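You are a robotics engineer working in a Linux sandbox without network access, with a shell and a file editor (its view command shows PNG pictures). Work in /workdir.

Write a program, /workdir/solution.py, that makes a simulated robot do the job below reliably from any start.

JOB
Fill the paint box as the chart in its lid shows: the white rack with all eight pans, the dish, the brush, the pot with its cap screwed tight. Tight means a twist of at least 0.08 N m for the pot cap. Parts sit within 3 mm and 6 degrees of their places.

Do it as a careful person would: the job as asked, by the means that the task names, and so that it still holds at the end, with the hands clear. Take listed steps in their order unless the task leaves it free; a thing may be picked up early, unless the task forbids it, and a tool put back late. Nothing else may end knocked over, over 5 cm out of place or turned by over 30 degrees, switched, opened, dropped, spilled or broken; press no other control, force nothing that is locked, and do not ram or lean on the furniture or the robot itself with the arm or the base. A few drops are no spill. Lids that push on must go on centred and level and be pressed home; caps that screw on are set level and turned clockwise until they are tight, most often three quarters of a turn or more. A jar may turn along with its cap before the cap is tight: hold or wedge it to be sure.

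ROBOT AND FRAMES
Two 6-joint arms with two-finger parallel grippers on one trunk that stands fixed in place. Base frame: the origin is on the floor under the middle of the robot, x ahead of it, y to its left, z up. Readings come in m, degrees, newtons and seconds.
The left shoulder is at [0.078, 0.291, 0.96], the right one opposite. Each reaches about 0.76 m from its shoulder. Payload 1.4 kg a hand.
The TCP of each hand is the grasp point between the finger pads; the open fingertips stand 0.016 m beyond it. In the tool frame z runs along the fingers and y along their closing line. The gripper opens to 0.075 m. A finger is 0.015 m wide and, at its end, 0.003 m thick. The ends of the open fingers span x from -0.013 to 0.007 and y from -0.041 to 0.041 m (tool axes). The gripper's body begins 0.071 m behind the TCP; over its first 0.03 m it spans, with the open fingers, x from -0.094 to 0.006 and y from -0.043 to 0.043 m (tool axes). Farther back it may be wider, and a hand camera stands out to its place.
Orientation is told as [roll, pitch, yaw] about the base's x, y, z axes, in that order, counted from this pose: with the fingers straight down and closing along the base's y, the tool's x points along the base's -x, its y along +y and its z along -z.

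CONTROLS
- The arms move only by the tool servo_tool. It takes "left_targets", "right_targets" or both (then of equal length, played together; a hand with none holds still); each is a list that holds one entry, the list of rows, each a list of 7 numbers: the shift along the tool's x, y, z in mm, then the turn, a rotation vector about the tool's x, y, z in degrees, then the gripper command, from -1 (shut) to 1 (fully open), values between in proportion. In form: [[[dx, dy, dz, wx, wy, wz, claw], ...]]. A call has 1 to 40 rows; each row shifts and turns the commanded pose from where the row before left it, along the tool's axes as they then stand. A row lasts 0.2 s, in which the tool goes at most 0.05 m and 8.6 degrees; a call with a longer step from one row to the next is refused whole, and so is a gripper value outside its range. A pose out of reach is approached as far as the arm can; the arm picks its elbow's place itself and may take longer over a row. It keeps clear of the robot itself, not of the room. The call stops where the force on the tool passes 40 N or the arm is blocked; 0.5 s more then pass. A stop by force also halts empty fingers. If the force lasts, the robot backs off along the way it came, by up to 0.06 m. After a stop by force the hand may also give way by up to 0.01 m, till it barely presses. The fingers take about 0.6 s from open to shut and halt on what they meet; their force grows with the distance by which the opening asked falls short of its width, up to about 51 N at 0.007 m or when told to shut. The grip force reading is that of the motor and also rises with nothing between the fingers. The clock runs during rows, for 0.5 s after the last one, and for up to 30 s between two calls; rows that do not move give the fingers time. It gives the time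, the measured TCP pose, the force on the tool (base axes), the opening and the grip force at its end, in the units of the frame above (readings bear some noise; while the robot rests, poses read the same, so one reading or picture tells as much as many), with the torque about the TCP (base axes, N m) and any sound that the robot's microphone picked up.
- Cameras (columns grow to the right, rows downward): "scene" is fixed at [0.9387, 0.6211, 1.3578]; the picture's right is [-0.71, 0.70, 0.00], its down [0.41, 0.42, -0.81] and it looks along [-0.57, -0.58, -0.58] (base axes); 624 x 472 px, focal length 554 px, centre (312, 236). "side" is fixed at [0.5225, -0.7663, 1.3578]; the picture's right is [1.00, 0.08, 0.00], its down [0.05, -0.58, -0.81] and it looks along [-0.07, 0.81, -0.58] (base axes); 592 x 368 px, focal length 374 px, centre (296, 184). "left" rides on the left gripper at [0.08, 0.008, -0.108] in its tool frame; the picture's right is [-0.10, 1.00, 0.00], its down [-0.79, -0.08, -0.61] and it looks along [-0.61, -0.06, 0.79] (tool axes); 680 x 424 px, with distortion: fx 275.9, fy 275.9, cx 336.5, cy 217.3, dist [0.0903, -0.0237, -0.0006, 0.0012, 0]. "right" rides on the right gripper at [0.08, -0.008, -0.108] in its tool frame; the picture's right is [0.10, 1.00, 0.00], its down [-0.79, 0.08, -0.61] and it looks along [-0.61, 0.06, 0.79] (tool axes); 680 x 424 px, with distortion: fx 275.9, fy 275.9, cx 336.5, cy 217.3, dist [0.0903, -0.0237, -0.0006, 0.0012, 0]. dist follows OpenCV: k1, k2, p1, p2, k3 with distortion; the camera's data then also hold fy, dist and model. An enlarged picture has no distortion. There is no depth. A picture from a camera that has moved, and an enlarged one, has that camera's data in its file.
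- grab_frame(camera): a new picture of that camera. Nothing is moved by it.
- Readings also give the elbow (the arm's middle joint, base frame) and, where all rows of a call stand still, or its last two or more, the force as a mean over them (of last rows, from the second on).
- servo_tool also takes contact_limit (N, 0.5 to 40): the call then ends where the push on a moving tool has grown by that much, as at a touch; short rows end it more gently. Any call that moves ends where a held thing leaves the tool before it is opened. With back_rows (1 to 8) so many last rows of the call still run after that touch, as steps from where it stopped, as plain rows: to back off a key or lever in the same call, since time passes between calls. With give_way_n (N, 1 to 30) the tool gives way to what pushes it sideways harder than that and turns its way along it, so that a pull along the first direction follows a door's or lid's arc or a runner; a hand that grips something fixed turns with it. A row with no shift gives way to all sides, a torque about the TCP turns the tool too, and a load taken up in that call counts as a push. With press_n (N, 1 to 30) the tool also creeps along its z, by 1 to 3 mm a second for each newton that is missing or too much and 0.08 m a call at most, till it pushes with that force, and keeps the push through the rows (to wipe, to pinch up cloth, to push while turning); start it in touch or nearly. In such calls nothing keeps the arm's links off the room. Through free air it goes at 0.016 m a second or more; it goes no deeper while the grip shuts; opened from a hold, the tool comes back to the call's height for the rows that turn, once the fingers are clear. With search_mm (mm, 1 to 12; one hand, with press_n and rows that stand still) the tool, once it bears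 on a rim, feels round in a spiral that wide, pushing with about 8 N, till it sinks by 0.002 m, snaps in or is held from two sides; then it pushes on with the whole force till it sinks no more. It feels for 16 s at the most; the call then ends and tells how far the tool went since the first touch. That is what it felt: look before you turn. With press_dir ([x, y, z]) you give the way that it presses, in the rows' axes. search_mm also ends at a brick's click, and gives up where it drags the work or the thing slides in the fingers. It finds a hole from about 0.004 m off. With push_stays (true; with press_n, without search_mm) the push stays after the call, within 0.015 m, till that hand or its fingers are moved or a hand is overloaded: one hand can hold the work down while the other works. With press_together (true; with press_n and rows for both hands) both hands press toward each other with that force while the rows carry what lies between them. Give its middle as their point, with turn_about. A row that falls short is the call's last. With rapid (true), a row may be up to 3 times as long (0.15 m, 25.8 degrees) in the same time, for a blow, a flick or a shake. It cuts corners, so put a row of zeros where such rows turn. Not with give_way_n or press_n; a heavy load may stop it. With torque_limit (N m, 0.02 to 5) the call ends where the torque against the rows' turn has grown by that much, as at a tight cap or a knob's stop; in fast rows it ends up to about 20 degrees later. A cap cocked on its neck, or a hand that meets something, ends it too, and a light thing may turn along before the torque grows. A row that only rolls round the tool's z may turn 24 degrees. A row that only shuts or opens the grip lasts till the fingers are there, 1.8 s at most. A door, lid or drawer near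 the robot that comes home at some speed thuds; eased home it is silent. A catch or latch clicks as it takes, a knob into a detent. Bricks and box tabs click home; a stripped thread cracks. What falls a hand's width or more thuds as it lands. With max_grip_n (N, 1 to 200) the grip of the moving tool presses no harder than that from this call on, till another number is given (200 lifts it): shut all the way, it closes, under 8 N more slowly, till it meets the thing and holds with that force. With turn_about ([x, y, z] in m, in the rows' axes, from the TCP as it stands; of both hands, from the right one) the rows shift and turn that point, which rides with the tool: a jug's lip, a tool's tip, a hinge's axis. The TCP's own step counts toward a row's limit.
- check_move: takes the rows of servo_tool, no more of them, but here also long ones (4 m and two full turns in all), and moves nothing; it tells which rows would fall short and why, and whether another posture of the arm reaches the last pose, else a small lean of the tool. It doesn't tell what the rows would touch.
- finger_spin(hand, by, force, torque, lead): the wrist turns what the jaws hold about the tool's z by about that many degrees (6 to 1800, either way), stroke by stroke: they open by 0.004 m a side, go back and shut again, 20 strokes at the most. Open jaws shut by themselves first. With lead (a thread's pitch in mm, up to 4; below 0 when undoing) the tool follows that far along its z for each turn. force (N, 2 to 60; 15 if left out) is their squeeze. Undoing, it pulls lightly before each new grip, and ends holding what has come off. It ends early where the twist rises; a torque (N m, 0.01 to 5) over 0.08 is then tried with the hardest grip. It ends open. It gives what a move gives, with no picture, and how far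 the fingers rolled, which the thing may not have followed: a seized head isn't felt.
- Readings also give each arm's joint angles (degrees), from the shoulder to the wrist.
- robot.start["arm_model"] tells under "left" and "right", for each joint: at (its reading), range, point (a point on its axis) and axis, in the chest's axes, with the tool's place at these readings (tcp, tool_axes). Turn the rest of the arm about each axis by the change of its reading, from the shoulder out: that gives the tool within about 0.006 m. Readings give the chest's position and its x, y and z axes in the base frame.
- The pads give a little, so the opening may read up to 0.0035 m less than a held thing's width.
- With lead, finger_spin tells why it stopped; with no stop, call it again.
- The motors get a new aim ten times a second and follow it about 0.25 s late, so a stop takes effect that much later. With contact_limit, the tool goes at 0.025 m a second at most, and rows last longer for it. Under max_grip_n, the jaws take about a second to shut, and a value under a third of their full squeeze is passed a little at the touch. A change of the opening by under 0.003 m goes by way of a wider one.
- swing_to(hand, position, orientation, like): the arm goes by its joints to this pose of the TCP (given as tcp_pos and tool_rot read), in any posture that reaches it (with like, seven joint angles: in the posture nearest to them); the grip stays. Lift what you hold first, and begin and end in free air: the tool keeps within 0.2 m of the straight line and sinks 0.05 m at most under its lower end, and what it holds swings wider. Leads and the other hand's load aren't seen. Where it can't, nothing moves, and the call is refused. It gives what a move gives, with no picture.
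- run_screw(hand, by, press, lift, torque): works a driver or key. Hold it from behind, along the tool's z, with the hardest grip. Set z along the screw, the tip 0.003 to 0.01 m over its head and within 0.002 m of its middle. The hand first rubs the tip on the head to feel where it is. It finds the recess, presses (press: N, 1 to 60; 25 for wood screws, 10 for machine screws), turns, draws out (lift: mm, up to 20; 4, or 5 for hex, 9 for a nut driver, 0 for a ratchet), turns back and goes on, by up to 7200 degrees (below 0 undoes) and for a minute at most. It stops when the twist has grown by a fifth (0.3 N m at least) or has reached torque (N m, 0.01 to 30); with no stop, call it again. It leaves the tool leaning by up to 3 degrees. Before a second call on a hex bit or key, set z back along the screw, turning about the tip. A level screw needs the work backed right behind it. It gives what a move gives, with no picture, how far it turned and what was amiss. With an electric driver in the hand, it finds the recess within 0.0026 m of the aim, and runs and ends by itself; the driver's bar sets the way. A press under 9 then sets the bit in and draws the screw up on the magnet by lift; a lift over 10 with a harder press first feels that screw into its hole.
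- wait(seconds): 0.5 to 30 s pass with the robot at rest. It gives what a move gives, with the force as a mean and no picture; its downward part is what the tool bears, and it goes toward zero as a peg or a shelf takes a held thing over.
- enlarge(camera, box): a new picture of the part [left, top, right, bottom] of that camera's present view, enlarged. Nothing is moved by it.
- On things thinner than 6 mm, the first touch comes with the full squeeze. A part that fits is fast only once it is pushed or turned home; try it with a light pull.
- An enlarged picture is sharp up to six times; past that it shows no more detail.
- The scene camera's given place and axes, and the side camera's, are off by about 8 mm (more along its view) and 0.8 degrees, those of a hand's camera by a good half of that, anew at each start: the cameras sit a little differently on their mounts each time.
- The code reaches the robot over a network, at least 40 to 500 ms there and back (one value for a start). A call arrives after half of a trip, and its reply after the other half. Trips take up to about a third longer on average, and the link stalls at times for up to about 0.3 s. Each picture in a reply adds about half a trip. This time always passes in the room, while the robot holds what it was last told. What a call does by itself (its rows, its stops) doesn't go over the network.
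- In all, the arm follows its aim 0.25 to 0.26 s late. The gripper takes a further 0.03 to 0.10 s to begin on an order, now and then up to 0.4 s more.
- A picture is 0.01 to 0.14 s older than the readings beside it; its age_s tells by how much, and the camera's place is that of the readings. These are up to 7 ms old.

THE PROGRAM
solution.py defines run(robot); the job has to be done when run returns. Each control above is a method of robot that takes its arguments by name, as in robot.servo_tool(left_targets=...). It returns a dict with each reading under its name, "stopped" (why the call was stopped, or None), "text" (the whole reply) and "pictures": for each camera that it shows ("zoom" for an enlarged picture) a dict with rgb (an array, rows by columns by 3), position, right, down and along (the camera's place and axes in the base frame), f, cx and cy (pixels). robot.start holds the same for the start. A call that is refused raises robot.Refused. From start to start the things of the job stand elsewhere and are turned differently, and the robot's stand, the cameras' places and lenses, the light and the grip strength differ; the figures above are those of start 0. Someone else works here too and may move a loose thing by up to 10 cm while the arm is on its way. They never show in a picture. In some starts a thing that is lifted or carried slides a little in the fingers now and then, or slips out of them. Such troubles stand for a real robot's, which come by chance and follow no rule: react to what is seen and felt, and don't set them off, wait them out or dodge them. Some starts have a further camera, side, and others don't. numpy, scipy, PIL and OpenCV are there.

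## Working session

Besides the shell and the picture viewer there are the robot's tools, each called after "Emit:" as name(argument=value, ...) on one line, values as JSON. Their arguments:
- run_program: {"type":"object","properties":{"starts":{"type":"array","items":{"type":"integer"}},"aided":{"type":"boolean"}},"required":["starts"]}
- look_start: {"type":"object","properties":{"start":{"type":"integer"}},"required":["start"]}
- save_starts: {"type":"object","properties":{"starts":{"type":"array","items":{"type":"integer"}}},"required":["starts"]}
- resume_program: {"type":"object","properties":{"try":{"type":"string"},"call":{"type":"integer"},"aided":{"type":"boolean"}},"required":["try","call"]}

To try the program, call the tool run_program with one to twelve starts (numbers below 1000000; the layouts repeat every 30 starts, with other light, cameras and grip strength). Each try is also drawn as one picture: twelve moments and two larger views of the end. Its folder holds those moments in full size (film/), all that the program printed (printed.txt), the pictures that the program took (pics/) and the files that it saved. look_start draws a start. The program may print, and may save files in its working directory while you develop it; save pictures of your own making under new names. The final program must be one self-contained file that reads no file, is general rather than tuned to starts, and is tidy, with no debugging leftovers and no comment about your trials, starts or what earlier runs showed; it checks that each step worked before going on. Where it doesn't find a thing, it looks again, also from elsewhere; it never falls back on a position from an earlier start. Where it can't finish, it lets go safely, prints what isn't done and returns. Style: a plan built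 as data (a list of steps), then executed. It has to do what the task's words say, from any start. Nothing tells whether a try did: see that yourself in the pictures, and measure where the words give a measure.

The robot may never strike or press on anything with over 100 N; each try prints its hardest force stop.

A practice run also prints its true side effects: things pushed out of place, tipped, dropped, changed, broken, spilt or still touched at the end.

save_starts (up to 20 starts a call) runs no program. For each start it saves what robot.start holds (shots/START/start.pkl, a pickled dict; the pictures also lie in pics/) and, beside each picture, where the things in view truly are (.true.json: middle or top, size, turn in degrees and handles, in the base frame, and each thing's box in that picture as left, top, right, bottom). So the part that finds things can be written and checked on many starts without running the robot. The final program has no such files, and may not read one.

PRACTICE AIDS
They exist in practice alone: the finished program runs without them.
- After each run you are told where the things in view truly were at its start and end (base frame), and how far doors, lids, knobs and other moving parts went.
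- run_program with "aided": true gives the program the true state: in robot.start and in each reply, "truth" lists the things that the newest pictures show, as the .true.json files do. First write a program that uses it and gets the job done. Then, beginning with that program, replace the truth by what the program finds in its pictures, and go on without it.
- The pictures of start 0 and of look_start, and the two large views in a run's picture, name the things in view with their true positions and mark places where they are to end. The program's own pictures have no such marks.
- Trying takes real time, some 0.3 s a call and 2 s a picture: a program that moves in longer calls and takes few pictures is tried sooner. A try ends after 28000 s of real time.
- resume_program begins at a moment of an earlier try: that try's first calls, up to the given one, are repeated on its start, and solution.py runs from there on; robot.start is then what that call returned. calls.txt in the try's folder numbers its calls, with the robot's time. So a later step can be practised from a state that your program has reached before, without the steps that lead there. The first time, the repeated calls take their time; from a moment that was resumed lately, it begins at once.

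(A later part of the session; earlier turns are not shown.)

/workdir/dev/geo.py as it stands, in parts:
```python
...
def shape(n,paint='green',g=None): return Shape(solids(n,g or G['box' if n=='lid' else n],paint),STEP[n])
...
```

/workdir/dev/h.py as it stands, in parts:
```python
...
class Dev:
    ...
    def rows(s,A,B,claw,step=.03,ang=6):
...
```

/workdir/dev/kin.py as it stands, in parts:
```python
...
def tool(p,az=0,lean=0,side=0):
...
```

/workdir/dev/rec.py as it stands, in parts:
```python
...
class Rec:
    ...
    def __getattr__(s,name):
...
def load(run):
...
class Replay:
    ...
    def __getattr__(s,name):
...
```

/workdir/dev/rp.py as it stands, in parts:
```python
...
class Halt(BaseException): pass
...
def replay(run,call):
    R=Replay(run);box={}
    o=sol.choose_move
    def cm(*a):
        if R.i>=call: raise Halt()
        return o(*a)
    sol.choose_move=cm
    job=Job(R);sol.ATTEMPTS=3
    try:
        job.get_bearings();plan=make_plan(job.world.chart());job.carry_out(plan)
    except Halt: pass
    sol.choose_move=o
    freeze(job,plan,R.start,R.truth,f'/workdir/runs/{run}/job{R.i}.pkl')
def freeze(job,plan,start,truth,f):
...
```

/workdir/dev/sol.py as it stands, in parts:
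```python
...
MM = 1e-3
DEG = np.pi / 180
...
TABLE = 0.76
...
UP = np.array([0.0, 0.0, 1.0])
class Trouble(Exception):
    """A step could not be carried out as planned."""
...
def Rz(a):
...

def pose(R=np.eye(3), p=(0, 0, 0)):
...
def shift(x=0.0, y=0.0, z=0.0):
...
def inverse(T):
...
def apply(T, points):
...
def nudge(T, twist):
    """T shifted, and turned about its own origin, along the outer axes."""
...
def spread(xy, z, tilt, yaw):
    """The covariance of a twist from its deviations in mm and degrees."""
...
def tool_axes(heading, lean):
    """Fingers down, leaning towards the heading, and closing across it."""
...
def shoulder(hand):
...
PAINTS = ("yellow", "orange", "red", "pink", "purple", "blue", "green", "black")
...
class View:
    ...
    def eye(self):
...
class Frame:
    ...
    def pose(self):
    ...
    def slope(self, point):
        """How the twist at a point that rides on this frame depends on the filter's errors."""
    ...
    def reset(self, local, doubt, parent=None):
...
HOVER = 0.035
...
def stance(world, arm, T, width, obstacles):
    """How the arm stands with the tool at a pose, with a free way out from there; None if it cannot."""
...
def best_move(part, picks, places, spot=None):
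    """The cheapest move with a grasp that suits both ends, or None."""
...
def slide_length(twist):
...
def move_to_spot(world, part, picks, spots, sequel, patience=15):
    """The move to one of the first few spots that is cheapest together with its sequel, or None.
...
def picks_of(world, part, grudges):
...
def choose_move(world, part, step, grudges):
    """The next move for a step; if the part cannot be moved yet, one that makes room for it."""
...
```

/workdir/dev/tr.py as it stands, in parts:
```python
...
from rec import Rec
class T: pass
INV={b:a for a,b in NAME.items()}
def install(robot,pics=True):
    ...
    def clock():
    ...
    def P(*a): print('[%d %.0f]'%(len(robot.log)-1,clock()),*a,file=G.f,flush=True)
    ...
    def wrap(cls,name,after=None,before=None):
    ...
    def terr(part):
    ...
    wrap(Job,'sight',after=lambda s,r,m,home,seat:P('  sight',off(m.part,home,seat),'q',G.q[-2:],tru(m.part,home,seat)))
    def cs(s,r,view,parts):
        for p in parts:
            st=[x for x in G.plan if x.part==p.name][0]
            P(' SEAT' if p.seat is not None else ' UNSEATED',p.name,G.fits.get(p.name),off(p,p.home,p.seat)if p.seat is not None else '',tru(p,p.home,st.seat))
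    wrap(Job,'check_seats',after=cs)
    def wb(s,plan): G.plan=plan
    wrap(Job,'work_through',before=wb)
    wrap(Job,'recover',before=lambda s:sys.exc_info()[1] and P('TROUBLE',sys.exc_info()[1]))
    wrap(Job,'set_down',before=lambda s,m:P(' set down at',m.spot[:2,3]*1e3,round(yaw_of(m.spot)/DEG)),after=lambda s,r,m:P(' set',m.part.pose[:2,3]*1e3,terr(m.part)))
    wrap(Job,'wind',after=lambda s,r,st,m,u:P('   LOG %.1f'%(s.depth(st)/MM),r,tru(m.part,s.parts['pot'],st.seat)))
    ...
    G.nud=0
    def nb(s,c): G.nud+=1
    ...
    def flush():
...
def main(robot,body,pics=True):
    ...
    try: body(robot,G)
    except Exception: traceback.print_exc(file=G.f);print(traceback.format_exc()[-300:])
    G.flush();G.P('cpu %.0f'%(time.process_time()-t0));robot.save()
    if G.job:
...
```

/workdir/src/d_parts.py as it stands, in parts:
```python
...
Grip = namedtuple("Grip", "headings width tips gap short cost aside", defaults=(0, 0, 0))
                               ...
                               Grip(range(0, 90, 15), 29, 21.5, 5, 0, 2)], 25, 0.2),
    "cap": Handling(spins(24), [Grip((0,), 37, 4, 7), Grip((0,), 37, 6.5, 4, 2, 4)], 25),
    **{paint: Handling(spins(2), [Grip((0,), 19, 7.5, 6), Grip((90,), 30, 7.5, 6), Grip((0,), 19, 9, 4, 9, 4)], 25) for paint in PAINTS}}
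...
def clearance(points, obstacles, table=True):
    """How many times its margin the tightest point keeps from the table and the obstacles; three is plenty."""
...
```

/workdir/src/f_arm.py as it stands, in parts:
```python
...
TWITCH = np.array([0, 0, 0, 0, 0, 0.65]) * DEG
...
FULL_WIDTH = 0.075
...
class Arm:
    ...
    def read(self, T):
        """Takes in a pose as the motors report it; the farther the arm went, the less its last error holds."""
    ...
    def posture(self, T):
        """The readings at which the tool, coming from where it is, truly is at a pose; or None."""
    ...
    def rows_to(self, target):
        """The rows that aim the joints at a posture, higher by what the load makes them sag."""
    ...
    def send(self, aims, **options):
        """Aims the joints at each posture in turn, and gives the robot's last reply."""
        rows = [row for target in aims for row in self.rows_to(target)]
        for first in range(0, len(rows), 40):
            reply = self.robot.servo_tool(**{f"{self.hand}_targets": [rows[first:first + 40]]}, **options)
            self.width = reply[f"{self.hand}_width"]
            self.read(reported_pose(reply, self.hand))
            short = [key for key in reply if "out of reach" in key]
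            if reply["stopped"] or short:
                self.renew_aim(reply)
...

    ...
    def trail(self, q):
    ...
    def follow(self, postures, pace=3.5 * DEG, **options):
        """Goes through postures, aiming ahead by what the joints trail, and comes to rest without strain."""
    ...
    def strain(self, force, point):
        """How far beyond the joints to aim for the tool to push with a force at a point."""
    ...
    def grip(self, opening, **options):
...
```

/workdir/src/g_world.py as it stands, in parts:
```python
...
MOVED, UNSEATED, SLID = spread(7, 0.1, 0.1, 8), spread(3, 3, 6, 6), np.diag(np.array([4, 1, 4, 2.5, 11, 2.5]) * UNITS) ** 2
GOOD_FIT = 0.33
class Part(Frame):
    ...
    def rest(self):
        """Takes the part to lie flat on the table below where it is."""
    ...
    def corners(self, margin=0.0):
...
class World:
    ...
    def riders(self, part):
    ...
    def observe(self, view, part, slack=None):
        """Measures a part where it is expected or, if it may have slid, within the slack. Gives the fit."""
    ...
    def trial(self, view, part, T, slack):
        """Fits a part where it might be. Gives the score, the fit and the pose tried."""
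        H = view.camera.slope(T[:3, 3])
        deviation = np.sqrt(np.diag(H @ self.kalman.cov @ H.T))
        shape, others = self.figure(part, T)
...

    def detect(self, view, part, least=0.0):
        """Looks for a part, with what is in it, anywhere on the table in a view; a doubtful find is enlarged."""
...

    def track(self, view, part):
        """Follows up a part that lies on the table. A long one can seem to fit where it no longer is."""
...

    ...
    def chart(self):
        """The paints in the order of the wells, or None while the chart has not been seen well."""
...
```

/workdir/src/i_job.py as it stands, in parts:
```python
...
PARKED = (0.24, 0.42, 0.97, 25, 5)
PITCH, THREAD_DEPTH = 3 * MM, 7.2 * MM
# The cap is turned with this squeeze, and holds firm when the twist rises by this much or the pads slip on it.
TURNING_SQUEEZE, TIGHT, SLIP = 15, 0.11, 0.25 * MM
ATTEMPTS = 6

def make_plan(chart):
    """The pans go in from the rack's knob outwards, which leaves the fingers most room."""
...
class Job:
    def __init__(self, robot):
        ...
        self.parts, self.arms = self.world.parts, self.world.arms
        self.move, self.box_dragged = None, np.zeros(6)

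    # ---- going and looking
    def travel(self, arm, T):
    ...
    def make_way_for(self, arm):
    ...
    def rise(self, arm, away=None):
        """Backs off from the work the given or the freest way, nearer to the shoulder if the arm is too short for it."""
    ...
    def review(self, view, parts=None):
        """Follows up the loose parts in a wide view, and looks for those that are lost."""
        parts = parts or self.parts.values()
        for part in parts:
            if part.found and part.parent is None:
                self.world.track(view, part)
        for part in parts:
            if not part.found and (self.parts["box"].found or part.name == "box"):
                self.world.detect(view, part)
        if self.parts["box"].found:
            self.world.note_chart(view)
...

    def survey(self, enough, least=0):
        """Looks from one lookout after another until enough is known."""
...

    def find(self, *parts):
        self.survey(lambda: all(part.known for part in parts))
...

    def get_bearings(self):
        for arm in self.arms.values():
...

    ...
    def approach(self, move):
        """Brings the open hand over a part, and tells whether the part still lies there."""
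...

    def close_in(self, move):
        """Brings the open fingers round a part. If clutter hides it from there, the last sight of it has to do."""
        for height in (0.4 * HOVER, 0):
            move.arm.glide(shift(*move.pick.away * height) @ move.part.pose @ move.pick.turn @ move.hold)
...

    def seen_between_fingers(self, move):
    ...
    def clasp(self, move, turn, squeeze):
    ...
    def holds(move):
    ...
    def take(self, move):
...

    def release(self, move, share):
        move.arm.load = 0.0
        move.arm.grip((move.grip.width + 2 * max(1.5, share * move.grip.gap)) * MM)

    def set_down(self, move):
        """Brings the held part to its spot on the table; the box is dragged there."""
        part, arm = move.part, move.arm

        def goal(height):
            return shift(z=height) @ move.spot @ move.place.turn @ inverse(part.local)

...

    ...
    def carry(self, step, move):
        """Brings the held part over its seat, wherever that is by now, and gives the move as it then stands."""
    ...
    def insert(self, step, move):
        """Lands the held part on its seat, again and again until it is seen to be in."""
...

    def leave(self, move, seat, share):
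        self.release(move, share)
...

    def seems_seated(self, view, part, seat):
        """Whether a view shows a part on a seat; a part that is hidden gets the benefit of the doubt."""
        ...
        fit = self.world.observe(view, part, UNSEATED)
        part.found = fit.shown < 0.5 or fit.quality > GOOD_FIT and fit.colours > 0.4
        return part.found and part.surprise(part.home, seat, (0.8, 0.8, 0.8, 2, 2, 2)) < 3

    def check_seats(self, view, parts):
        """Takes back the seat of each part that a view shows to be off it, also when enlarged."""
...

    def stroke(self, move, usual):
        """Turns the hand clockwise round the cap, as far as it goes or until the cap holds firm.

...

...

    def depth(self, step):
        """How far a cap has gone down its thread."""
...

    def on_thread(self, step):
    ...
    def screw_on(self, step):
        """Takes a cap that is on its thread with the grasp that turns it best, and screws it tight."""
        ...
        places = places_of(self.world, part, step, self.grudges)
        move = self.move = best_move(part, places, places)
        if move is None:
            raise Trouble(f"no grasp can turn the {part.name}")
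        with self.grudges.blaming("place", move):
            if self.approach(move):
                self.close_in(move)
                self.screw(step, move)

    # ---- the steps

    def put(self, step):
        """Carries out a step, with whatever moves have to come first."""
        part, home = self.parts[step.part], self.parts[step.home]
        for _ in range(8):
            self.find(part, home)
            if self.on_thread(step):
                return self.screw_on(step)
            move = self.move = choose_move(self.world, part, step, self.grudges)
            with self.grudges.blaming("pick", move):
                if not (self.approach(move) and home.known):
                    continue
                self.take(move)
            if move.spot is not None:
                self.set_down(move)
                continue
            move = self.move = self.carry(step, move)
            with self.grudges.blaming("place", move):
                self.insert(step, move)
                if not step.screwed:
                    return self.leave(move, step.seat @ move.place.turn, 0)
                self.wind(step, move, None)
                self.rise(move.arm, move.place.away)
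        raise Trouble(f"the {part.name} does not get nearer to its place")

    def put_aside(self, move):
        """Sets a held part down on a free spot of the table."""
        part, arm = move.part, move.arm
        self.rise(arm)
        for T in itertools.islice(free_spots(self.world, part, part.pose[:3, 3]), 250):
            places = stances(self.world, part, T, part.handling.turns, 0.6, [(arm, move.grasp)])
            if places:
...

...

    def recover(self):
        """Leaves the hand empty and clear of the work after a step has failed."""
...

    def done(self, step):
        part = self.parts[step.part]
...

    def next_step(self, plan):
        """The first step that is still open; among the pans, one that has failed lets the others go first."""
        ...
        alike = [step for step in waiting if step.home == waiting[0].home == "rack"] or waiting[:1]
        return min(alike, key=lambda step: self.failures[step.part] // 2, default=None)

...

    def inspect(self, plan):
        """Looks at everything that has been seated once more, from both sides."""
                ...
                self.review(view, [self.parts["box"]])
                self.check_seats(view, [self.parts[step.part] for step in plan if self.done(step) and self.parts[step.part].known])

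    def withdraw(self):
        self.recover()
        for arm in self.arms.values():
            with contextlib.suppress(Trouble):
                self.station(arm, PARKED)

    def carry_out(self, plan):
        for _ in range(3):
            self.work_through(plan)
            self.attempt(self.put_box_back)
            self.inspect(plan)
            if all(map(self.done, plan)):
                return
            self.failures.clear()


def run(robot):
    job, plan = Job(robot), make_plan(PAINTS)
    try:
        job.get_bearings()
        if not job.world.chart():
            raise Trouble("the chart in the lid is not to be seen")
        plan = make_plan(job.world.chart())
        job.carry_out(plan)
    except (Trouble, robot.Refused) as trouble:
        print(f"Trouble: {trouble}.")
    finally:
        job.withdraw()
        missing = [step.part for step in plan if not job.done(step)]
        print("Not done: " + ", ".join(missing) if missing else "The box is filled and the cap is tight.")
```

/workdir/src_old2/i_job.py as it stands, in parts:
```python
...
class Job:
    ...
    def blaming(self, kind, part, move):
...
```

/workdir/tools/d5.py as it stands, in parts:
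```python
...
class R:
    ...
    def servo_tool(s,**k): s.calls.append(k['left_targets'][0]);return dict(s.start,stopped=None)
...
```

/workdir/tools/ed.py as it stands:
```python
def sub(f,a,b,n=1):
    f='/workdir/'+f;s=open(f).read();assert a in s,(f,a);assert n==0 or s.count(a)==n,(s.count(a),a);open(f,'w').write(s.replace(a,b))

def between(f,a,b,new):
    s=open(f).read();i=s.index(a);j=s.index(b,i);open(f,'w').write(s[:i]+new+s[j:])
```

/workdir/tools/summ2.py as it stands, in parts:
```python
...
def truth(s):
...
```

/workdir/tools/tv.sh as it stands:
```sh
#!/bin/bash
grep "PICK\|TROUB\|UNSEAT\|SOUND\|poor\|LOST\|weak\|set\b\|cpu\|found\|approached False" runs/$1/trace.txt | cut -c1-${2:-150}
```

```bash
cd /workdir && cp -r src src_old4 && cat > /tmp/e.py <<'EOF'
import sys; sys.path.insert(0,'tools')
from ed import *
f='src/i_job.py'
between(f,"# The cap is turned with this squeeze","ATTEMPTS = 6",'''# The cap is turned with this squeeze at first, so far at a time, and holds firm when the twist rises by this much.
TURNING_SQUEEZE, NOTCH, TIGHT = 15, 10 * DEG, 0.14
# Open fingers go round the cap this much higher, to keep off the pot's corners.
LIFT = 5 * MM
''')
sub(f,'''        self.move, self.box_dragged = None, np.zeros(6)
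''','''        self.plan, self.searches, self.box_dragged = [], Counter(), np.zeros(6)
''')
sub(f,'''        for part in parts:
            if not part.found and (self.parts["box"].found or part.name == "box"):
                self.world.detect(view, part)
''','''        for part in parts:
            if not part.found and (self.parts["box"].found or part.name == "box"):
                self.world.detect(view, part)
        for step in self.plan:
            if self.parts[step.part] in parts and not self.parts[step.part].found and self.parts[step.home].known:
                self.look_on_seat(view, step)
''')
between(f,"    def find(self, *parts):","    def get_bearings(",'''    def look_on_seat(self, view, step):
        """Looks for a lost part on its seat, where it may have stayed or fallen."""
        part, home = self.parts[step.part], self.parts[step.home]
        for seat in (shift(z=-0.5 * THREAD_DEPTH * step.screwed) @ step.seat @ way for way in step.ways):
            if not part.found and self.world.trial(view, part, home.pose @ seat, spread(1.5, 2, 2, 2))[0] > part.look.sure:
                part.reset(seat, UNSEATED, home)
                part.found, part.seat = self.world.observe(view, part).quality > GOOD_FIT, None if step.screwed else seat
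                if not step.screwed:
                    self.check_seats(view, [part])

    def look_about(self, part):
        """Looks closely, from one side after another, at the place where a part was last."""
        point = part.pose[:3, 3]
        for side in (0, 40 * DEG, -40 * DEG):
            options = []
            for arm, lean in itertools.product(self.arms.values(), (0, 12, 24, 36)):
                x, y, _ = point - shoulder(arm.hand)
                T = pose(tool_axes(np.arctan2(y, x) + side, lean * DEG), point) @ shift(z=-0.09 - 0.6 * part.shape.radius)
                if option := stance(self.world, arm, T, FULL_WIDTH, self.world.obstacles()):
                    options.append((option.cost, arm, T))
            if options and not part.found:
                _, arm, T = min(options, key=lambda option: option[0])
                with contextlib.suppress(Trouble):
                    self.make_way_for(arm)
                    arm.opening = FULL_WIDTH
                    self.travel(arm, T)
                    view = self.world.view(arm.hand)
                    self.review(view)
                    if not part.found:
                        self.world.rummage(view, part)

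    def find(self, *parts):
        """Searches for those of some parts that are lost, or lie in something that is."""
        for part in parts:
            if part.home is not None and part.found:
                self.find(part.home)
            while not part.found and self.searches[part] < 2:
                self.searches[part] += 1
                if part.ever_found:
                    self.look_about(part)
                self.survey(lambda: part.found)
            if not part.found:
                raise Trouble(f"the {part.name} is not to be seen")
            self.searches[part] = 0

''')
sub(f,'''    def close_in(self, move):''','''    def close_in(self, move, lift=0.0):''')
sub(f,'''        for height in (0.4 * HOVER, 0):''','''        for height in (0.4 * HOVER, lift):''')
between(f,"    def release(self, move, share):","    def set_down(",'''    def release(self, move, share):
        """Opens the fingers by a share of the grip's gap, and farther if they come to rest on something."""
        arm = move.arm
        arm.load = 0.0
        arm.grip((move.grip.width + 2 * max(1.5, share * move.grip.gap)) * MM)
        if arm.width > arm.opening + 0.7 * MM:
            arm.grip(arm.width + 6 * MM)

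''')
between(f,"    def leave(self, move, seat, share):","    def seems_seated(",'''    def leave(self, move, seat):
        """Lets go of a seated part, widely if there is room for that."""
        part, arm = move.part, move.arm
        body = arm.body(arm.q, (move.grip.width + 2 * move.grip.gap) * MM)
        obstacles = self.world.obstacles(part, *self.world.riders(part))
        roomy = all(clearance(body + [*move.place.away * HOVER * share, 0], obstacles) > 0.7 for share in (0, 0.3, 1))
        self.release(move, 1 if roomy else 0)
        self.back_off(move, seat)

    def back_off(self, move, seat):
        move.part.reset(seat, spread(0.3, 0.3, 0.5, 0.6), move.part.home)
        move.part.seat = seat
        self.rise(move.arm, move.place.away)
        self.check_seats(self.world.view(move.arm.hand), [move.part])

''')
sub(f,'''        part.found = fit.shown < 0.5 or fit.quality > GOOD_FIT and fit.colours > 0.4
''','''        part.found = fit.shown < 0.5 or fit.quality > (GOOD_FIT if fit.colours > 0.4 else 0.7)
''')
between(f,"    def stroke(self, move, usual):","    def depth(self, step):",'''    def arc(self, move, start, angles):
        """The postures in which the hand has followed the cap's thread clockwise from a pose."""
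        middle = move.part.pose[:3, 3]
        postures = [move.arm.posture(shift(*middle - UP * PITCH * a / (2 * np.pi)) @ pose(Rz(-a)) @ shift(*-middle) @ start) for a in angles]
        if min(map(room, postures)) < -0.5:
            raise Trouble(f"the {move.arm.hand} arm cannot turn the {move.part.name}")
        return postures

    def stroke(self, move, usual):
        """Turns the hand clockwise round the cap as far as it can. Gives the twists felt, and whether the cap held firm."""
        arm, start, twists, firm = move.arm, move.arm.tool.pose, [], False
        postures = self.arc(move, start, np.arange(0, move.place.sweep + DEG, NOTCH / 2))
        lean_in = arm.strain(-2 * UP * self.holds(move), apply(inverse(start), move.part.pose[:3, 3]))
        aims = [q + arm.trail(q) * np.tanh((q - last) / (0.3 * DEG)) + lean_in for last, q in zip(postures, postures[1:])]
        while 2 * len(twists) < len(aims) and not firm:
            twists.append(arm.send(aims[2 * len(twists):][:2])[f"{arm.hand}_torque"][2])
            firm = usual is not None and twists[-1] - usual[len(twists) - 1] > TIGHT
        arm.send([arm.q + TWITCH, arm.q])
        return twists, firm

    def wind(self, step, move, usual):
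        """Makes one stroke, lets go, turns back and looks how far the cap has come."""
        part, (twists, firm) = move.part, self.stroke(move, usual)
        turned = min(len(twists) * NOTCH, move.place.sweep)
        depth = self.depth(step) + self.holds(move) * PITCH * (turned - firm * NOTCH) / (2 * np.pi)
        self.release(move, 0.8)
        part.reset(shift(z=-min(depth, THREAD_DEPTH)) @ step.seat @ move.place.turn, spread(0.3, 1, 0.7, 0.1), self.parts[step.home])
        back = np.linspace(turned, 0, int(turned / (15 * DEG)) + 2)
        move.arm.follow(self.arc(move, shift(*move.place.away * LIFT) @ part.pose @ move.hold, back))
        if not self.seen_between_fingers(move):
            raise Trouble(f"the {part.name} is not between the fingers")
        return twists, firm

    def screw(self, step, move):
        """Turns the cap stroke by stroke, until it is down and has held firm twice in a row.

        A first stroke with open fingers shows what twist the joints take by themselves. If the cap is
        down and still turns freely, the pads are slipping on it and have to squeeze harder.
        """
        felt, firm_strokes, squeeze = [self.wind(step, move, None)[0]], 0, TURNING_SQUEEZE
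        for _ in range(round(1200 * DEG / move.place.sweep) + 4):
            down = self.depth(step) > 0.8 * THREAD_DEPTH
            self.clasp(move, np.eye(4), squeeze)
            twists, firm = self.wind(step, move, np.median(felt[:5], axis=0))
            firm_strokes = firm_strokes + 1 if firm else 0
            if firm_strokes > 1 and self.depth(step) > 0.7 * THREAD_DEPTH:
                return self.back_off(move, shift(z=-THREAD_DEPTH) @ step.seat @ move.place.turn)
            if not firm and down:
                squeeze = min(squeeze + 3, 2 * TURNING_SQUEEZE)
            elif not firm:
                felt.append(twists)
        raise Trouble(f"the {move.part.name} does not get tight")

''')
between(f,"        move = self.move = best_move(part, places, places)","    def put_aside(",'''        move = best_move(part, places, places)
        if move is None:
            raise Trouble(f"no grasp can turn the {part.name}")
        with self.making(move), self.grudges.blaming("place", move):
            if self.approach(move):
                self.close_in(move, LIFT)
                self.screw(step, move)

    # ---- the steps

    def put(self, step):
        """Carries out a step, with whatever moves have to come first."""
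        part, home = self.parts[step.part], self.parts[step.home]
        for _ in range(9):
            self.find(part, home)
            if self.done(step):
                return
            if self.on_thread(step):
                self.screw_on(step)
            else:
                self.make(choose_move(self.world, part, step, self.grudges), step)
        raise Trouble(f"the {part.name} does not get nearer to its place")

    def make(self, move, step=None):
        """Takes a part and brings it to a spot on the table, or to the seat of a step."""
        with self.making(move):
            with self.grudges.blaming("pick", move):
                if not self.approach(move) or move.spot is None and not self.parts[step.home].known:
                    return
                self.take(move)
            if move.spot is not None:
                return self.set_down(move)
            move = self.carry(step, move)
            with self.grudges.blaming("place", move):
                self.insert(step, move)
                if not step.screwed:
                    return self.leave(move, step.seat @ move.place.turn)
                self.wind(step, move, None)
                self.rise(move.arm, move.place.away)

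    @contextlib.contextmanager
    def making(self, move):
        try:
            yield
        except Exception:
            self.recover(move)
            raise

''')
between(f,"    def recover(self):","    def done(self, step):",'''    def recover(self, move):
        """Leaves the hand empty and clear of the work after a move has failed. Its part has to be found anew."""
        part, arm = move.part, move.arm
        for put_down in (self.put_aside, self.lower):
            with contextlib.suppress(Trouble):
                if part.held and self.holds(move) and part.name != "box":
                    put_down(move)
        with contextlib.suppress(Trouble):
            if arm.opening == 0:
                self.release(move, 1)
        if part.held:
            part.rest()
        part.found, part.seat = False, None
        with contextlib.suppress(Trouble):
            if arm.tool.pose[2, 3] < TABLE + 0.07:
                self.rise(arm)
            self.review(self.world.view(arm.hand))

''')
between(f,"    def next_step(self, plan):","    def inspect(self, plan):",'''    def next_step(self):
        """The first step that is still open; among the pans, one that has failed lets the others go first."""
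        waiting = [step for step in self.plan if not self.done(step) and self.failures[step.part] < ATTEMPTS]
        alike = [step for step in waiting if step.home == waiting[0].home == "rack"] or waiting[:1]
        return min(alike, key=lambda step: self.failures[step.part], default=None)

    def work_through(self):
        while step := self.next_step():
            attempt(self.put, step)
            self.failures[step.part] += not self.done(step)

    def put_box_back(self):
        """Drags the box back if it has been dragged far."""
        box = self.parts["box"]
        for _ in range(3):
            if slide_length(self.box_dragged) > 0.03:
                self.find(box)
                spots = [nudge(box.pose, -share * self.box_dragged * [1, 1, 0, 0, 0, 1]) for share in (0.85, 0.7)]
                if move := move_to_spot(self.world, box, picks_of(self.world, box, self.grudges), spots, None):
                    attempt(self.make, move)

''')
sub(f,"    def inspect(self, plan):","    def inspect(self):")
sub(f,"for step in plan if self.done(step) and self.parts","for step in self.plan if self.done(step) and self.parts")
s=open(f).read();s=s[:s.index("    def withdraw(self):")]+'''    def withdraw(self):
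        for arm in self.arms.values():
            attempt(self.station, arm, PARKED)

    def carry_out(self):
        self.get_bearings()
        if not self.world.chart():
            raise Trouble("the chart in the lid is not to be seen")
        self.plan = make_plan(self.world.chart())
        for _ in range(3):
            self.work_through()
            attempt(self.put_box_back)
            self.inspect()
            if all(map(self.done, self.plan)):
                return
            self.failures.clear()


def attempt(action, *arguments):
    try:
        action(*arguments)
    except Exception as trouble:
        print(f"Trouble: {trouble}.")


def run(robot):
    job = Job(robot)
    attempt(job.carry_out)
    job.withdraw()
    missing = [step.part for step in job.plan or make_plan(PAINTS) if not job.done(step)]
    print("Not done: " + ", ".join(missing) if missing else "The box is filled and the cap is tight.")
'''
open(f,'w').write(s)
f='src/g_world.py'
sub(f,"    def track(self, view, part):",'''    def rummage(self, view, part):
        pass

    def track(self, view, part):''')
sub(f,'''        H = view.camera.slope(T[:3, 3])
''','''        view.T, H = view.camera.pose, view.camera.slope(T[:3, 3])
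''')
sub('src/d_parts.py',"Grip((0,), 37, 4, 7)","Grip((0,), 37, 4.5, 7)")
f='src/f_arm.py'
sub(f,'''        rows = [row for target in aims for row in self.rows_to(target)]
        for first in range(0, len(rows), 40):
            reply = self.robot.servo_tool(**{f"{self.hand}_targets": [rows[first:first + 40]]}, **options)
''','''        rows = [row for target in aims for row in self.rows_to(target)]
        for first in range(0, len(rows), 40):
            try:
                reply = self.robot.servo_tool(**{f"{self.hand}_targets": [rows[first:first + 40]]}, **options)
            except self.robot.Refused as refusal:
                reply = {**self.robot.wait(seconds=0.5), "stopped": str(refusal)}
''')
EOF
python /tmp/e.py && python tools/build.py && grep -n "self.move\b" src/i_job.py; cat tools/p3.py | head -40
```

```text
2120 lines
import sys,pickle,time; sys.path.insert(0,'/workdir/dev')
from p2 import *
def lean(m): return np.arccos(-m.hold[2,2])/DEG*np.sign(LEANS[m.grasp%len(LEANS)]+1e-6)
def fake_table(job):
    w=job.world;bx=job.parts['box'].pose[0,3]
    for p in job.parts.values():
        if p.found: w.table.bears(p)
    w.table.covered[:]=(TABLE_CELLS[...,0]>bx+.04)&(np.abs(TABLE_CELLS[...,1]-job.parts['box'].pose[1,3])>.21)
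def simulate(job,only=None):
    w=job.world;w.table.grazed_by=lambda p:False;line='';fake_table(job);plan=make_plan(PAINTS);worst=0
    while step:=job.next_step(plan):
        part,home=job.parts[step.part],job.parts[step.home]
        if part.found and (only is None or step.part in only):
            try:
                for k in range(6):
                    m=choose_move(w,part,step,job.grudges)
                    line+=' %s:%s%.0f/%.0f%s(%.0f)'%(m.part.name[:3],m.arm.hand[0],m.grip.width,lean(m),'s%.0f'%(m.place.sweep/DEG) if m.place.sweep else '',m.cost)
                    if m.spot is None: break
                    line+='@%.2f,%.2f'%tuple(m.spot[:2,3])+(str((offset(m.spot,m.part.pose)/UNITS)[[0,1,5]].round()) if m.part.name=='box' else '');m.part.reset(m.spot,spread(1,1,1,1))
            except Trouble as t:
                line+=' **%s**'%t;job.failures[step.part]+=2;continue
        part.reset(step.seat,spread(1,1,1,1),home);part.found=part.ever_found=True;part.seat=step.seat
    return line
if __name__=='__main__':
  for n in map(int,sys.argv[1:]) if len(sys.argv)>1 else range(20):
    job,tr=setup(n);t0=time.time();print(n,simulate(job),'%.0fs'%(time.time()-t0),flush=True)
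```

```bash
cd /workdir && cat > /tmp/e.py <<'EOF'
import sys; sys.path.insert(0,'tools')
from ed import *
f='src/i_job.py'
sub(f,"key=lambda step: self.failures[step.part], default","key=lambda step: self.failures[step.part] // 2, default")
sub(f,"            self.failures.clear()\n","            self.failures.clear()\n            self.searches.clear()\n")
f='dev/tr.py'
sub(f,"def wb(s,plan): G.plan=plan","def wb(s): G.plan=s.plan")
sub(f,"wrap(Job,'recover',before=lambda s:sys.exc_info()[1] and P('TROUBLE',sys.exc_info()[1]))",
'''wrap(Job,'recover',before=lambda s,m:P(' recover',m.part.name,sys.exc_info()[1]))
    def att(action,*a):
        try: action(*a)
        except Trouble as t: P('TROUBLE',t)
        except Exception: P('TROUBLE BUG');traceback.print_exc(file=G.f);print(traceback.format_exc()[-300:])
    sol.attempt=att
    def lim(s,*a,**k):
        if clock()>G.limit: raise Halt()
    G.limit=2300;wrap(World,'view',before=lim)
    wrap(Job,'look_about',before=lambda s,p:P(' ABOUT',p.name,terr(p)))
    def ls(s,r,v,st):
        if s.parts[st.part].found: P('   found on seat',st.part,s.parts[st.part].seat is not None)
    wrap(Job,'look_on_seat',after=ls)
    def rb(s,view,part):
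        import rp
        view.blurred={};G.job.case=(view,part);rp.freeze(G.job,G.plan,robot.start,robot.truth,'case%04d.pkl'%(len(robot.log)-1));G.job.case=None
    wrap(World,'rummage',before=rb,after=lambda s,r,v,p:P('   rummage',p.name,'found' if p.found else 'no',terr(p),'tilt %.0f z %.3f'%(np.arccos(np.clip(p.pose[2,2],-1,1))/DEG,apply(p.pose,p.shape.middle)[2])))
    wrap(Job,'clasp',before=lambda s,m,t,q:m.part.name=='cap' and q not in(15,25) and P('   squeeze',q))''')
sub(f,"class T: pass","class T: pass\nclass Halt(BaseException): pass")
sub(f,"    except Exception: traceback.print_exc(file=G.f);print(traceback.format_exc()[-300:])\n    G.flush()","    except Halt: print('HALT')\n    except Exception: traceback.print_exc(file=G.f);print(traceback.format_exc()[-300:])\n    G.flush()")
s=open(f).read()+'''
def inject(G,names,seed=None,chance=1.0):
    """dev: lets go of a carried part at a random moment of its first carry"""
    robot=G.robot;rng=np.random.default_rng(seed or int(abs(robot.start['left_tcp_pos'][0])*1e5+robot.start['left_joint angles'][0]*10));G.left=None;todo=set(names)
    o=Job.take
    def take(s,m):
        o(s,m)
        if m.part.name in todo and rng.random()<chance: todo.discard(m.part.name);G.left=[int(rng.uniform(1,75)),m]
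    Job.take=take
    inner=robot.__getattr__('servo_tool')
    def servo(**k):
        if G.left:
            n,m=G.left;key=m.arm.hand+'_targets'
            if not m.part.held: G.left=None
            elif key in k:
                rows=k[key][0]
                if n>=len(rows): G.left[0]-=len(rows)
                else:
                    G.left=None;claw=2*(m.grip.width+9)/75-1
                    r=inner(**{key:[(rows[:n]+[r[:6]+[claw] for r in rows[n:n+2]])]})
                    r=inner(**{key:[[[0]*6+[-1]]*2]});r['stopped']='dev drop'
                    t=robot.truth[INV[m.part.name]];G.P('DROP',m.part.name,'from',(m.part.pose[:3,3]*1e3).round(),'to',t['centre'],t['tilt'])
                    return r
        return inner(**k)
    robot.servo_tool=servo
'''
open(f,'w').write(s)
f='dev/rp.py'
sub(f,"job.get_bearings();plan=make_plan(job.world.chart());job.carry_out(plan)","job.carry_out()")
sub(f,"freeze(job,plan,R.start","freeze(job,job.plan,R.start")
sub('tools/p3.py',"plan=make_plan(PAINTS);","job.plan=make_plan(PAINTS);")
sub('tools/p3.py',"next_step(plan)","next_step()")
EOF
python /tmp/e.py && python tools/build.py && sed -i 's/"PICK\\|/"PICK\\|DROP\\|ABOUT\\|rummage\\|recover\\|squeeze\\|/' tools/tv.sh && python tools/p3.py 5 && cat > solution.py <<'EOF'
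import sys; sys.path.insert(0,'/workdir/dev')
from tr import *
def body(robot,G):
    sol.ATTEMPTS=3;G.limit=2200
    inject(G,list(PAINTS)+['dish','brush','pot','cap'])
    sol.run(robot)
def run(robot): main(robot,body)
EOF
python -c "
import json;print(json.load(open('shots/0/pics/000_scene.true.json')) if False else '')"; ls shots/0 shots/0/pics; python - <<'EOF'
import sys; sys.path.insert(0,'/workdir/dev')
from rec import *
L=load('021_start73')
print([t for t in L[290][2]['truth'] if t['name']=='mixing dish'])
EOF
```

```text
2121 lines
5  pin:l19/42(18) pur:l19/36(10) red:l19/24(10) blu:l19/30(8) ora:l19/24(9) gre:l19/36(9) yel:l19/24(9) bla:l19/36(9) rac:l11/30(16)@0.47,-0.00 rac:r11/36(9) dis:r36/24(10)@0.48,-0.21 dis:r46/24(6) bru:r12/8(5) pot:r40/50(12) cap:r37/36s75(10) 9s

shots/0:
pics
start.pkl

shots/0/pics:
000_left.json
000_left.png
000_left.true.json
000_right.json
000_right.png
000_right.true.json
000_scene.json
000_scene.png
000_scene.true.json
000_side.json
000_side.png
000_side.true.json
[{'name': 'mixing dish', 'centre': [0.494, -0.007, 0.776], 'size': [0.12, 0.036, 0.016], 'yaw': 89.0, 'tilt': 0, 'foot_top_z': [0.768, 0.784]}]
```

```bash
cd /workdir && df -h . | tail -1; du -sh runs; ls -la runs/018_start16/job*.pkl | head -2
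```

```text
/dev/vda        252G  6.5G   75G   8% /
5.0G	runs
-rw-r--r-- 1 agent agent 6781148 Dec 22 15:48 runs/018_start16/job305.pkl
```

Emit:
run_program(starts=[63,64,66,70], aided=true)

```text
start 63: the program ran to its end; ended at 1486 s after 755 calls; force stops 0; side effects: none; picture: runs/022_start63/film.png
truly, at the start (base frame, m): paint box middle [0.551, -0.056, 0.773], turned -89.0 degrees; pan rack middle [0.59, 0.209, 0.774], turned -93.0 degrees; yellow paint pan middle [0.472, 0.221, 0.768], turned -59.0 degrees; orange paint pan middle [0.432, 0.108, 0.768], turned -85.0 degrees; red paint pan middle [0.432, 0.308, 0.768], turned 147.0 degrees; pink paint pan middle [0.415, 0.04, 0.768], turned 156.0 degrees; purple paint pan middle [0.497, 0.178, 0.768], turned -80.0 degrees; blue paint pan middle [0.497, 0.268, 0.768], turned 62.0 degrees; green paint pan middle [0.516, 0.127, 0.768], turned -26.0 degrees; black paint pan middle [0.453, 0.168, 0.768], turned 14.0 degrees; mixing dish middle [0.425, -0.117, 0.768], turned -80.0 degrees; water pot middle [0.627, -0.318, 0.774], turned -4.0 degrees; paint brush middle [0.454, -0.313, 0.766], turned -118.0 degrees; pot cap middle [0.691, -0.325, 0.766], turned -81.0 degrees
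truly, at the end (base frame, m): paint box middle [0.552, -0.056, 0.773], turned -88.0 degrees; pan rack middle [0.592, -0.055, 0.782], turned -88.0 degrees; yellow paint pan middle [0.589, 0.042, 0.78], turned 92.0 degrees; orange paint pan middle [0.589, 0.016, 0.78], turned -88.0 degrees; red paint pan middle [0.59, -0.009, 0.78], turned 92.0 degrees; pink paint pan middle [0.591, -0.035, 0.78], turned 92.0 degrees; purple paint pan middle [0.592, -0.076, 0.78], turned 92.0 degrees; blue paint pan middle [0.593, -0.101, 0.78], turned 92.0 degrees; green paint pan middle [0.594, -0.126, 0.78], turned -89.0 degrees; black paint pan middle [0.49, 0.165, 0.775], turned 47.0 degrees; mixing dish middle [0.545, -0.086, 0.776], turned -88.0 degrees; water pot middle [0.529, 0.028, 0.782], turned 2.0 degrees; paint brush middle [0.505, -0.089, 0.782], turned -88.0 degrees; pot cap middle [0.529, 0.028, 0.794], turned -4.0 degrees; gold star middle [0.49, -0.49, 0.782], turned -91.0 degrees; cross beam middle [0.46, -0.635, 0.765], turned -86.0 degrees
truly, parts that move: paint box lid turns from 0 (shut) to 110 (open) degrees: 110 at the start, 110 to 110 on the way, 110 at the end
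Not done: black

start 64: the program ran to its end; ended at 2202 s after 956 calls; force stops 0; side effects: none; picture: runs/022_start64/film.png
truly, at the start (base frame, m): paint box middle [0.459, 0.016, 0.773], turned -90.0 degrees; pan rack middle [0.49, 0.301, 0.774], turned -89.0 degrees; yellow paint pan middle [0.371, 0.387, 0.768], turned 148.0 degrees; orange paint pan middle [0.324, 0.26, 0.768], turned 34.0 degrees; red paint pan middle [0.548, 0.419, 0.768], turned 0.0 degrees; pink paint pan middle [0.392, 0.19, 0.768], turned -62.0 degrees; purple paint pan middle [0.318, 0.369, 0.768], turned 27.0 degrees; blue paint pan middle [0.379, 0.323, 0.768], turned 21.0 degrees; green paint pan middle [0.385, 0.255, 0.768], turned -31.0 degrees; black paint pan middle [0.337, 0.087, 0.768], turned 15.0 degrees; mixing dish middle [0.463, -0.225, 0.768], turned 74.0 degrees; water pot middle [0.341, -0.003, 0.774], turned 76.0 degrees; paint brush middle [0.339, -0.191, 0.766], turned -96.0 degrees; pot cap middle [0.573, -0.218, 0.766], turned -65.0 degrees; gold star middle [0.39, -0.39, 0.782], turned -91.0 degrees; cross beam middle [0.36, -0.535, 0.765], turned -86.0 degrees
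truly, at the end (base frame, m): paint box middle [0.459, 0.015, 0.773], turned -90.0 degrees; pan rack middle [0.499, 0.016, 0.782], turned -89.0 degrees; yellow paint pan middle [0.498, 0.113, 0.78], turned -89.0 degrees; orange paint pan middle [0.498, 0.088, 0.78], turned 91.0 degrees; red paint pan middle [0.498, 0.062, 0.78], turned 91.0 degrees; pink paint pan middle [0.498, 0.037, 0.78], turned 91.0 degrees; purple paint pan middle [0.499, -0.004, 0.78], turned -89.0 degrees; blue paint pan middle [0.414, 0.286, 0.768], turned 67.0 degrees; green paint pan middle [0.499, -0.055, 0.78], turned -89.0 degrees; black paint pan middle [0.5, -0.081, 0.78], turned 91.0 degrees; mixing dish middle [0.452, -0.015, 0.776], turned 91.0 degrees; water pot middle [0.438, 0.212, 0.774], turned 61.0 degrees; paint brush middle [0.466, -0.038, 0.79], turned -78.0 degrees; pot cap middle [0.438, 0.212, 0.792], turned -18.0 degrees; folded glasses middle [0.578, 0.22, 0.781], turned -86.0 degrees; paint box lid middle [0.572, 0.016, 0.836], turned to 110.0 degrees (shut 0.0, open 110.0)
truly, parts that move: paint box lid turns from 0 (shut) to 110 (open) degrees: 110 at the start, 110 to 110 on the way, 110 at the end
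HALT

start 66: the program ran to its end; ended at 1112 s after 547 calls; force stops 0; side effects: none; picture: runs/022_start66/film.png
truly, at the start (base frame, m): paint box middle [0.433, -0.184, 0.773], turned -91.0 degrees; pan rack middle [0.508, 0.083, 0.774], turned -90.0 degrees; yellow paint pan middle [0.435, 0.058, 0.768], turned 40.0 degrees; orange paint pan middle [0.371, 0.003, 0.768], turned -74.0 degrees; red paint pan middle [0.439, 0.169, 0.768], turned 99.0 degrees; pink paint pan middle [0.338, 0.084, 0.768], turned -70.0 degrees; purple paint pan middle [0.307, 0.183, 0.768], turned 39.0 degrees; blue paint pan middle [0.346, 0.134, 0.768], turned 101.0 degrees; green paint pan middle [0.32, -0.16, 0.768], turned -36.0 degrees; black paint pan middle [0.389, 0.202, 0.768], turned -110.0 degrees; mixing dish middle [0.506, -0.428, 0.768], turned 59.0 degrees; water pot middle [0.634, -0.374, 0.774], turned -163.0 degrees; paint brush middle [0.317, -0.35, 0.766], turned -99.0 degrees; pot cap middle [0.397, -0.401, 0.766], turned -14.0 degrees; paint box lid middle [0.546, -0.187, 0.836], turned to 110.0 degrees (shut 0.0, open 110.0); folded glasses middle [0.578, 0.02, 0.781], turned -86.0 degrees
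truly, at the end (base frame, m): paint box middle [0.434, -0.184, 0.773], turned -91.0 degrees; pan rack middle [0.473, -0.185, 0.782], turned -91.0 degrees; yellow paint pan middle [0.475, -0.088, 0.78], turned 89.0 degrees; orange paint pan middle [0.475, -0.114, 0.78], turned -91.0 degrees; red paint pan middle [0.474, -0.139, 0.78], turned 89.0 degrees; pink paint pan middle [0.474, -0.165, 0.78], turned -91.0 degrees; purple paint pan middle [0.473, -0.206, 0.78], turned -91.0 degrees; blue paint pan middle [0.472, -0.231, 0.78], turned 89.0 degrees; green paint pan middle [0.472, -0.257, 0.78], turned 89.0 degrees; black paint pan middle [0.471, -0.282, 0.78], turned -91.0 degrees; mixing dish middle [0.425, -0.215, 0.776], turned 89.0 degrees; water pot middle [0.414, -0.099, 0.782], turned 178.0 degrees; paint brush middle [0.386, -0.215, 0.782], turned 89.0 degrees; pot cap middle [0.414, -0.099, 0.794], turned 45.0 degrees; gold star middle [0.39, -0.59, 0.782], turned -91.0 degrees; turntable middle [0.51, -0.595, 0.858], turned -87.0 degrees
truly, parts that move: paint box lid turns from 0 (shut) to 110 (open) degrees: 110 at the start, 110 to 110 on the way, 110 at the end
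The box is filled and the cap is tight.

start 70: the program ran to its end; ended at 2205 s after 852 calls; force stops 0; side effects: pb pot cap on the floor; picture: runs/022_start70/film.png
truly, at the start (base frame, m): paint box middle [0.607, -0.052, 0.773], turned -87.0 degrees; pan rack middle [0.63, 0.273, 0.774], turned 91.0 degrees; yellow paint pan middle [0.451, 0.212, 0.768], turned -26.0 degrees; orange paint pan middle [0.562, 0.169, 0.768], turned 23.0 degrees; red paint pan middle [0.556, 0.366, 0.768], turned -141.0 degrees; pink paint pan middle [0.564, 0.292, 0.768], turned -157.0 degrees; purple paint pan middle [0.49, 0.136, 0.768], turned 123.0 degrees; blue paint pan middle [0.498, 0.185, 0.768], turned 84.0 degrees; green paint pan middle [0.467, 0.333, 0.768], turned 55.0 degrees; black paint pan middle [0.489, 0.034, 0.768], turned -156.0 degrees; mixing dish middle [0.597, -0.242, 0.768], turned -151.0 degrees; water pot middle [0.487, -0.071, 0.774], turned 92.0 degrees; paint brush middle [0.478, -0.249, 0.766], turned -76.0 degrees; pot cap middle [0.538, -0.372, 0.766], turned 128.0 degrees; paint box lid middle [0.719, -0.047, 0.836], turned to 110.0 degrees (shut 0.0, open 110.0); gold star middle [0.54, -0.44, 0.782], turned -91.0 degrees
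truly, at the end (base frame, m): paint box middle [0.607, -0.053, 0.773], turned -87.0 degrees; pan rack middle [0.647, -0.05, 0.782], turned 93.0 degrees; yellow paint pan middle [0.642, 0.046, 0.78], turned -87.0 degrees; orange paint pan middle [0.643, 0.021, 0.78], turned 93.0 degrees; red paint pan middle [0.644, -0.004, 0.78], turned -88.0 degrees; pink paint pan middle [0.646, -0.03, 0.78], turned -87.0 degrees; purple paint pan middle [0.647, -0.071, 0.78], turned 93.0 degrees; blue paint pan middle [0.649, -0.097, 0.78], turned 93.0 degrees; green paint pan middle [0.65, -0.122, 0.78], turned 93.0 degrees; black paint pan middle [0.651, -0.147, 0.78], turned -87.0 degrees; mixing dish middle [0.6, -0.083, 0.776], turned -87.0 degrees; water pot middle [0.555, 0.045, 0.792], turned 93.0 degrees; paint brush middle [0.561, -0.086, 0.782], turned 93.0 degrees; pot cap middle [-0.323, -0.229, 0.006], turned 171.0 degrees; gold star middle [0.54, -0.44, 0.782], turned -91.0 degrees; paint box lid middle [0.719, -0.047, 0.836], turned to 110.0 degrees (shut 0.0, open 110.0)
truly, parts that move: paint box lid turns from 0 (shut) to 110 (open) degrees: 110 at the start, 110 to 110 on the way, 110 at the end
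HALT
```

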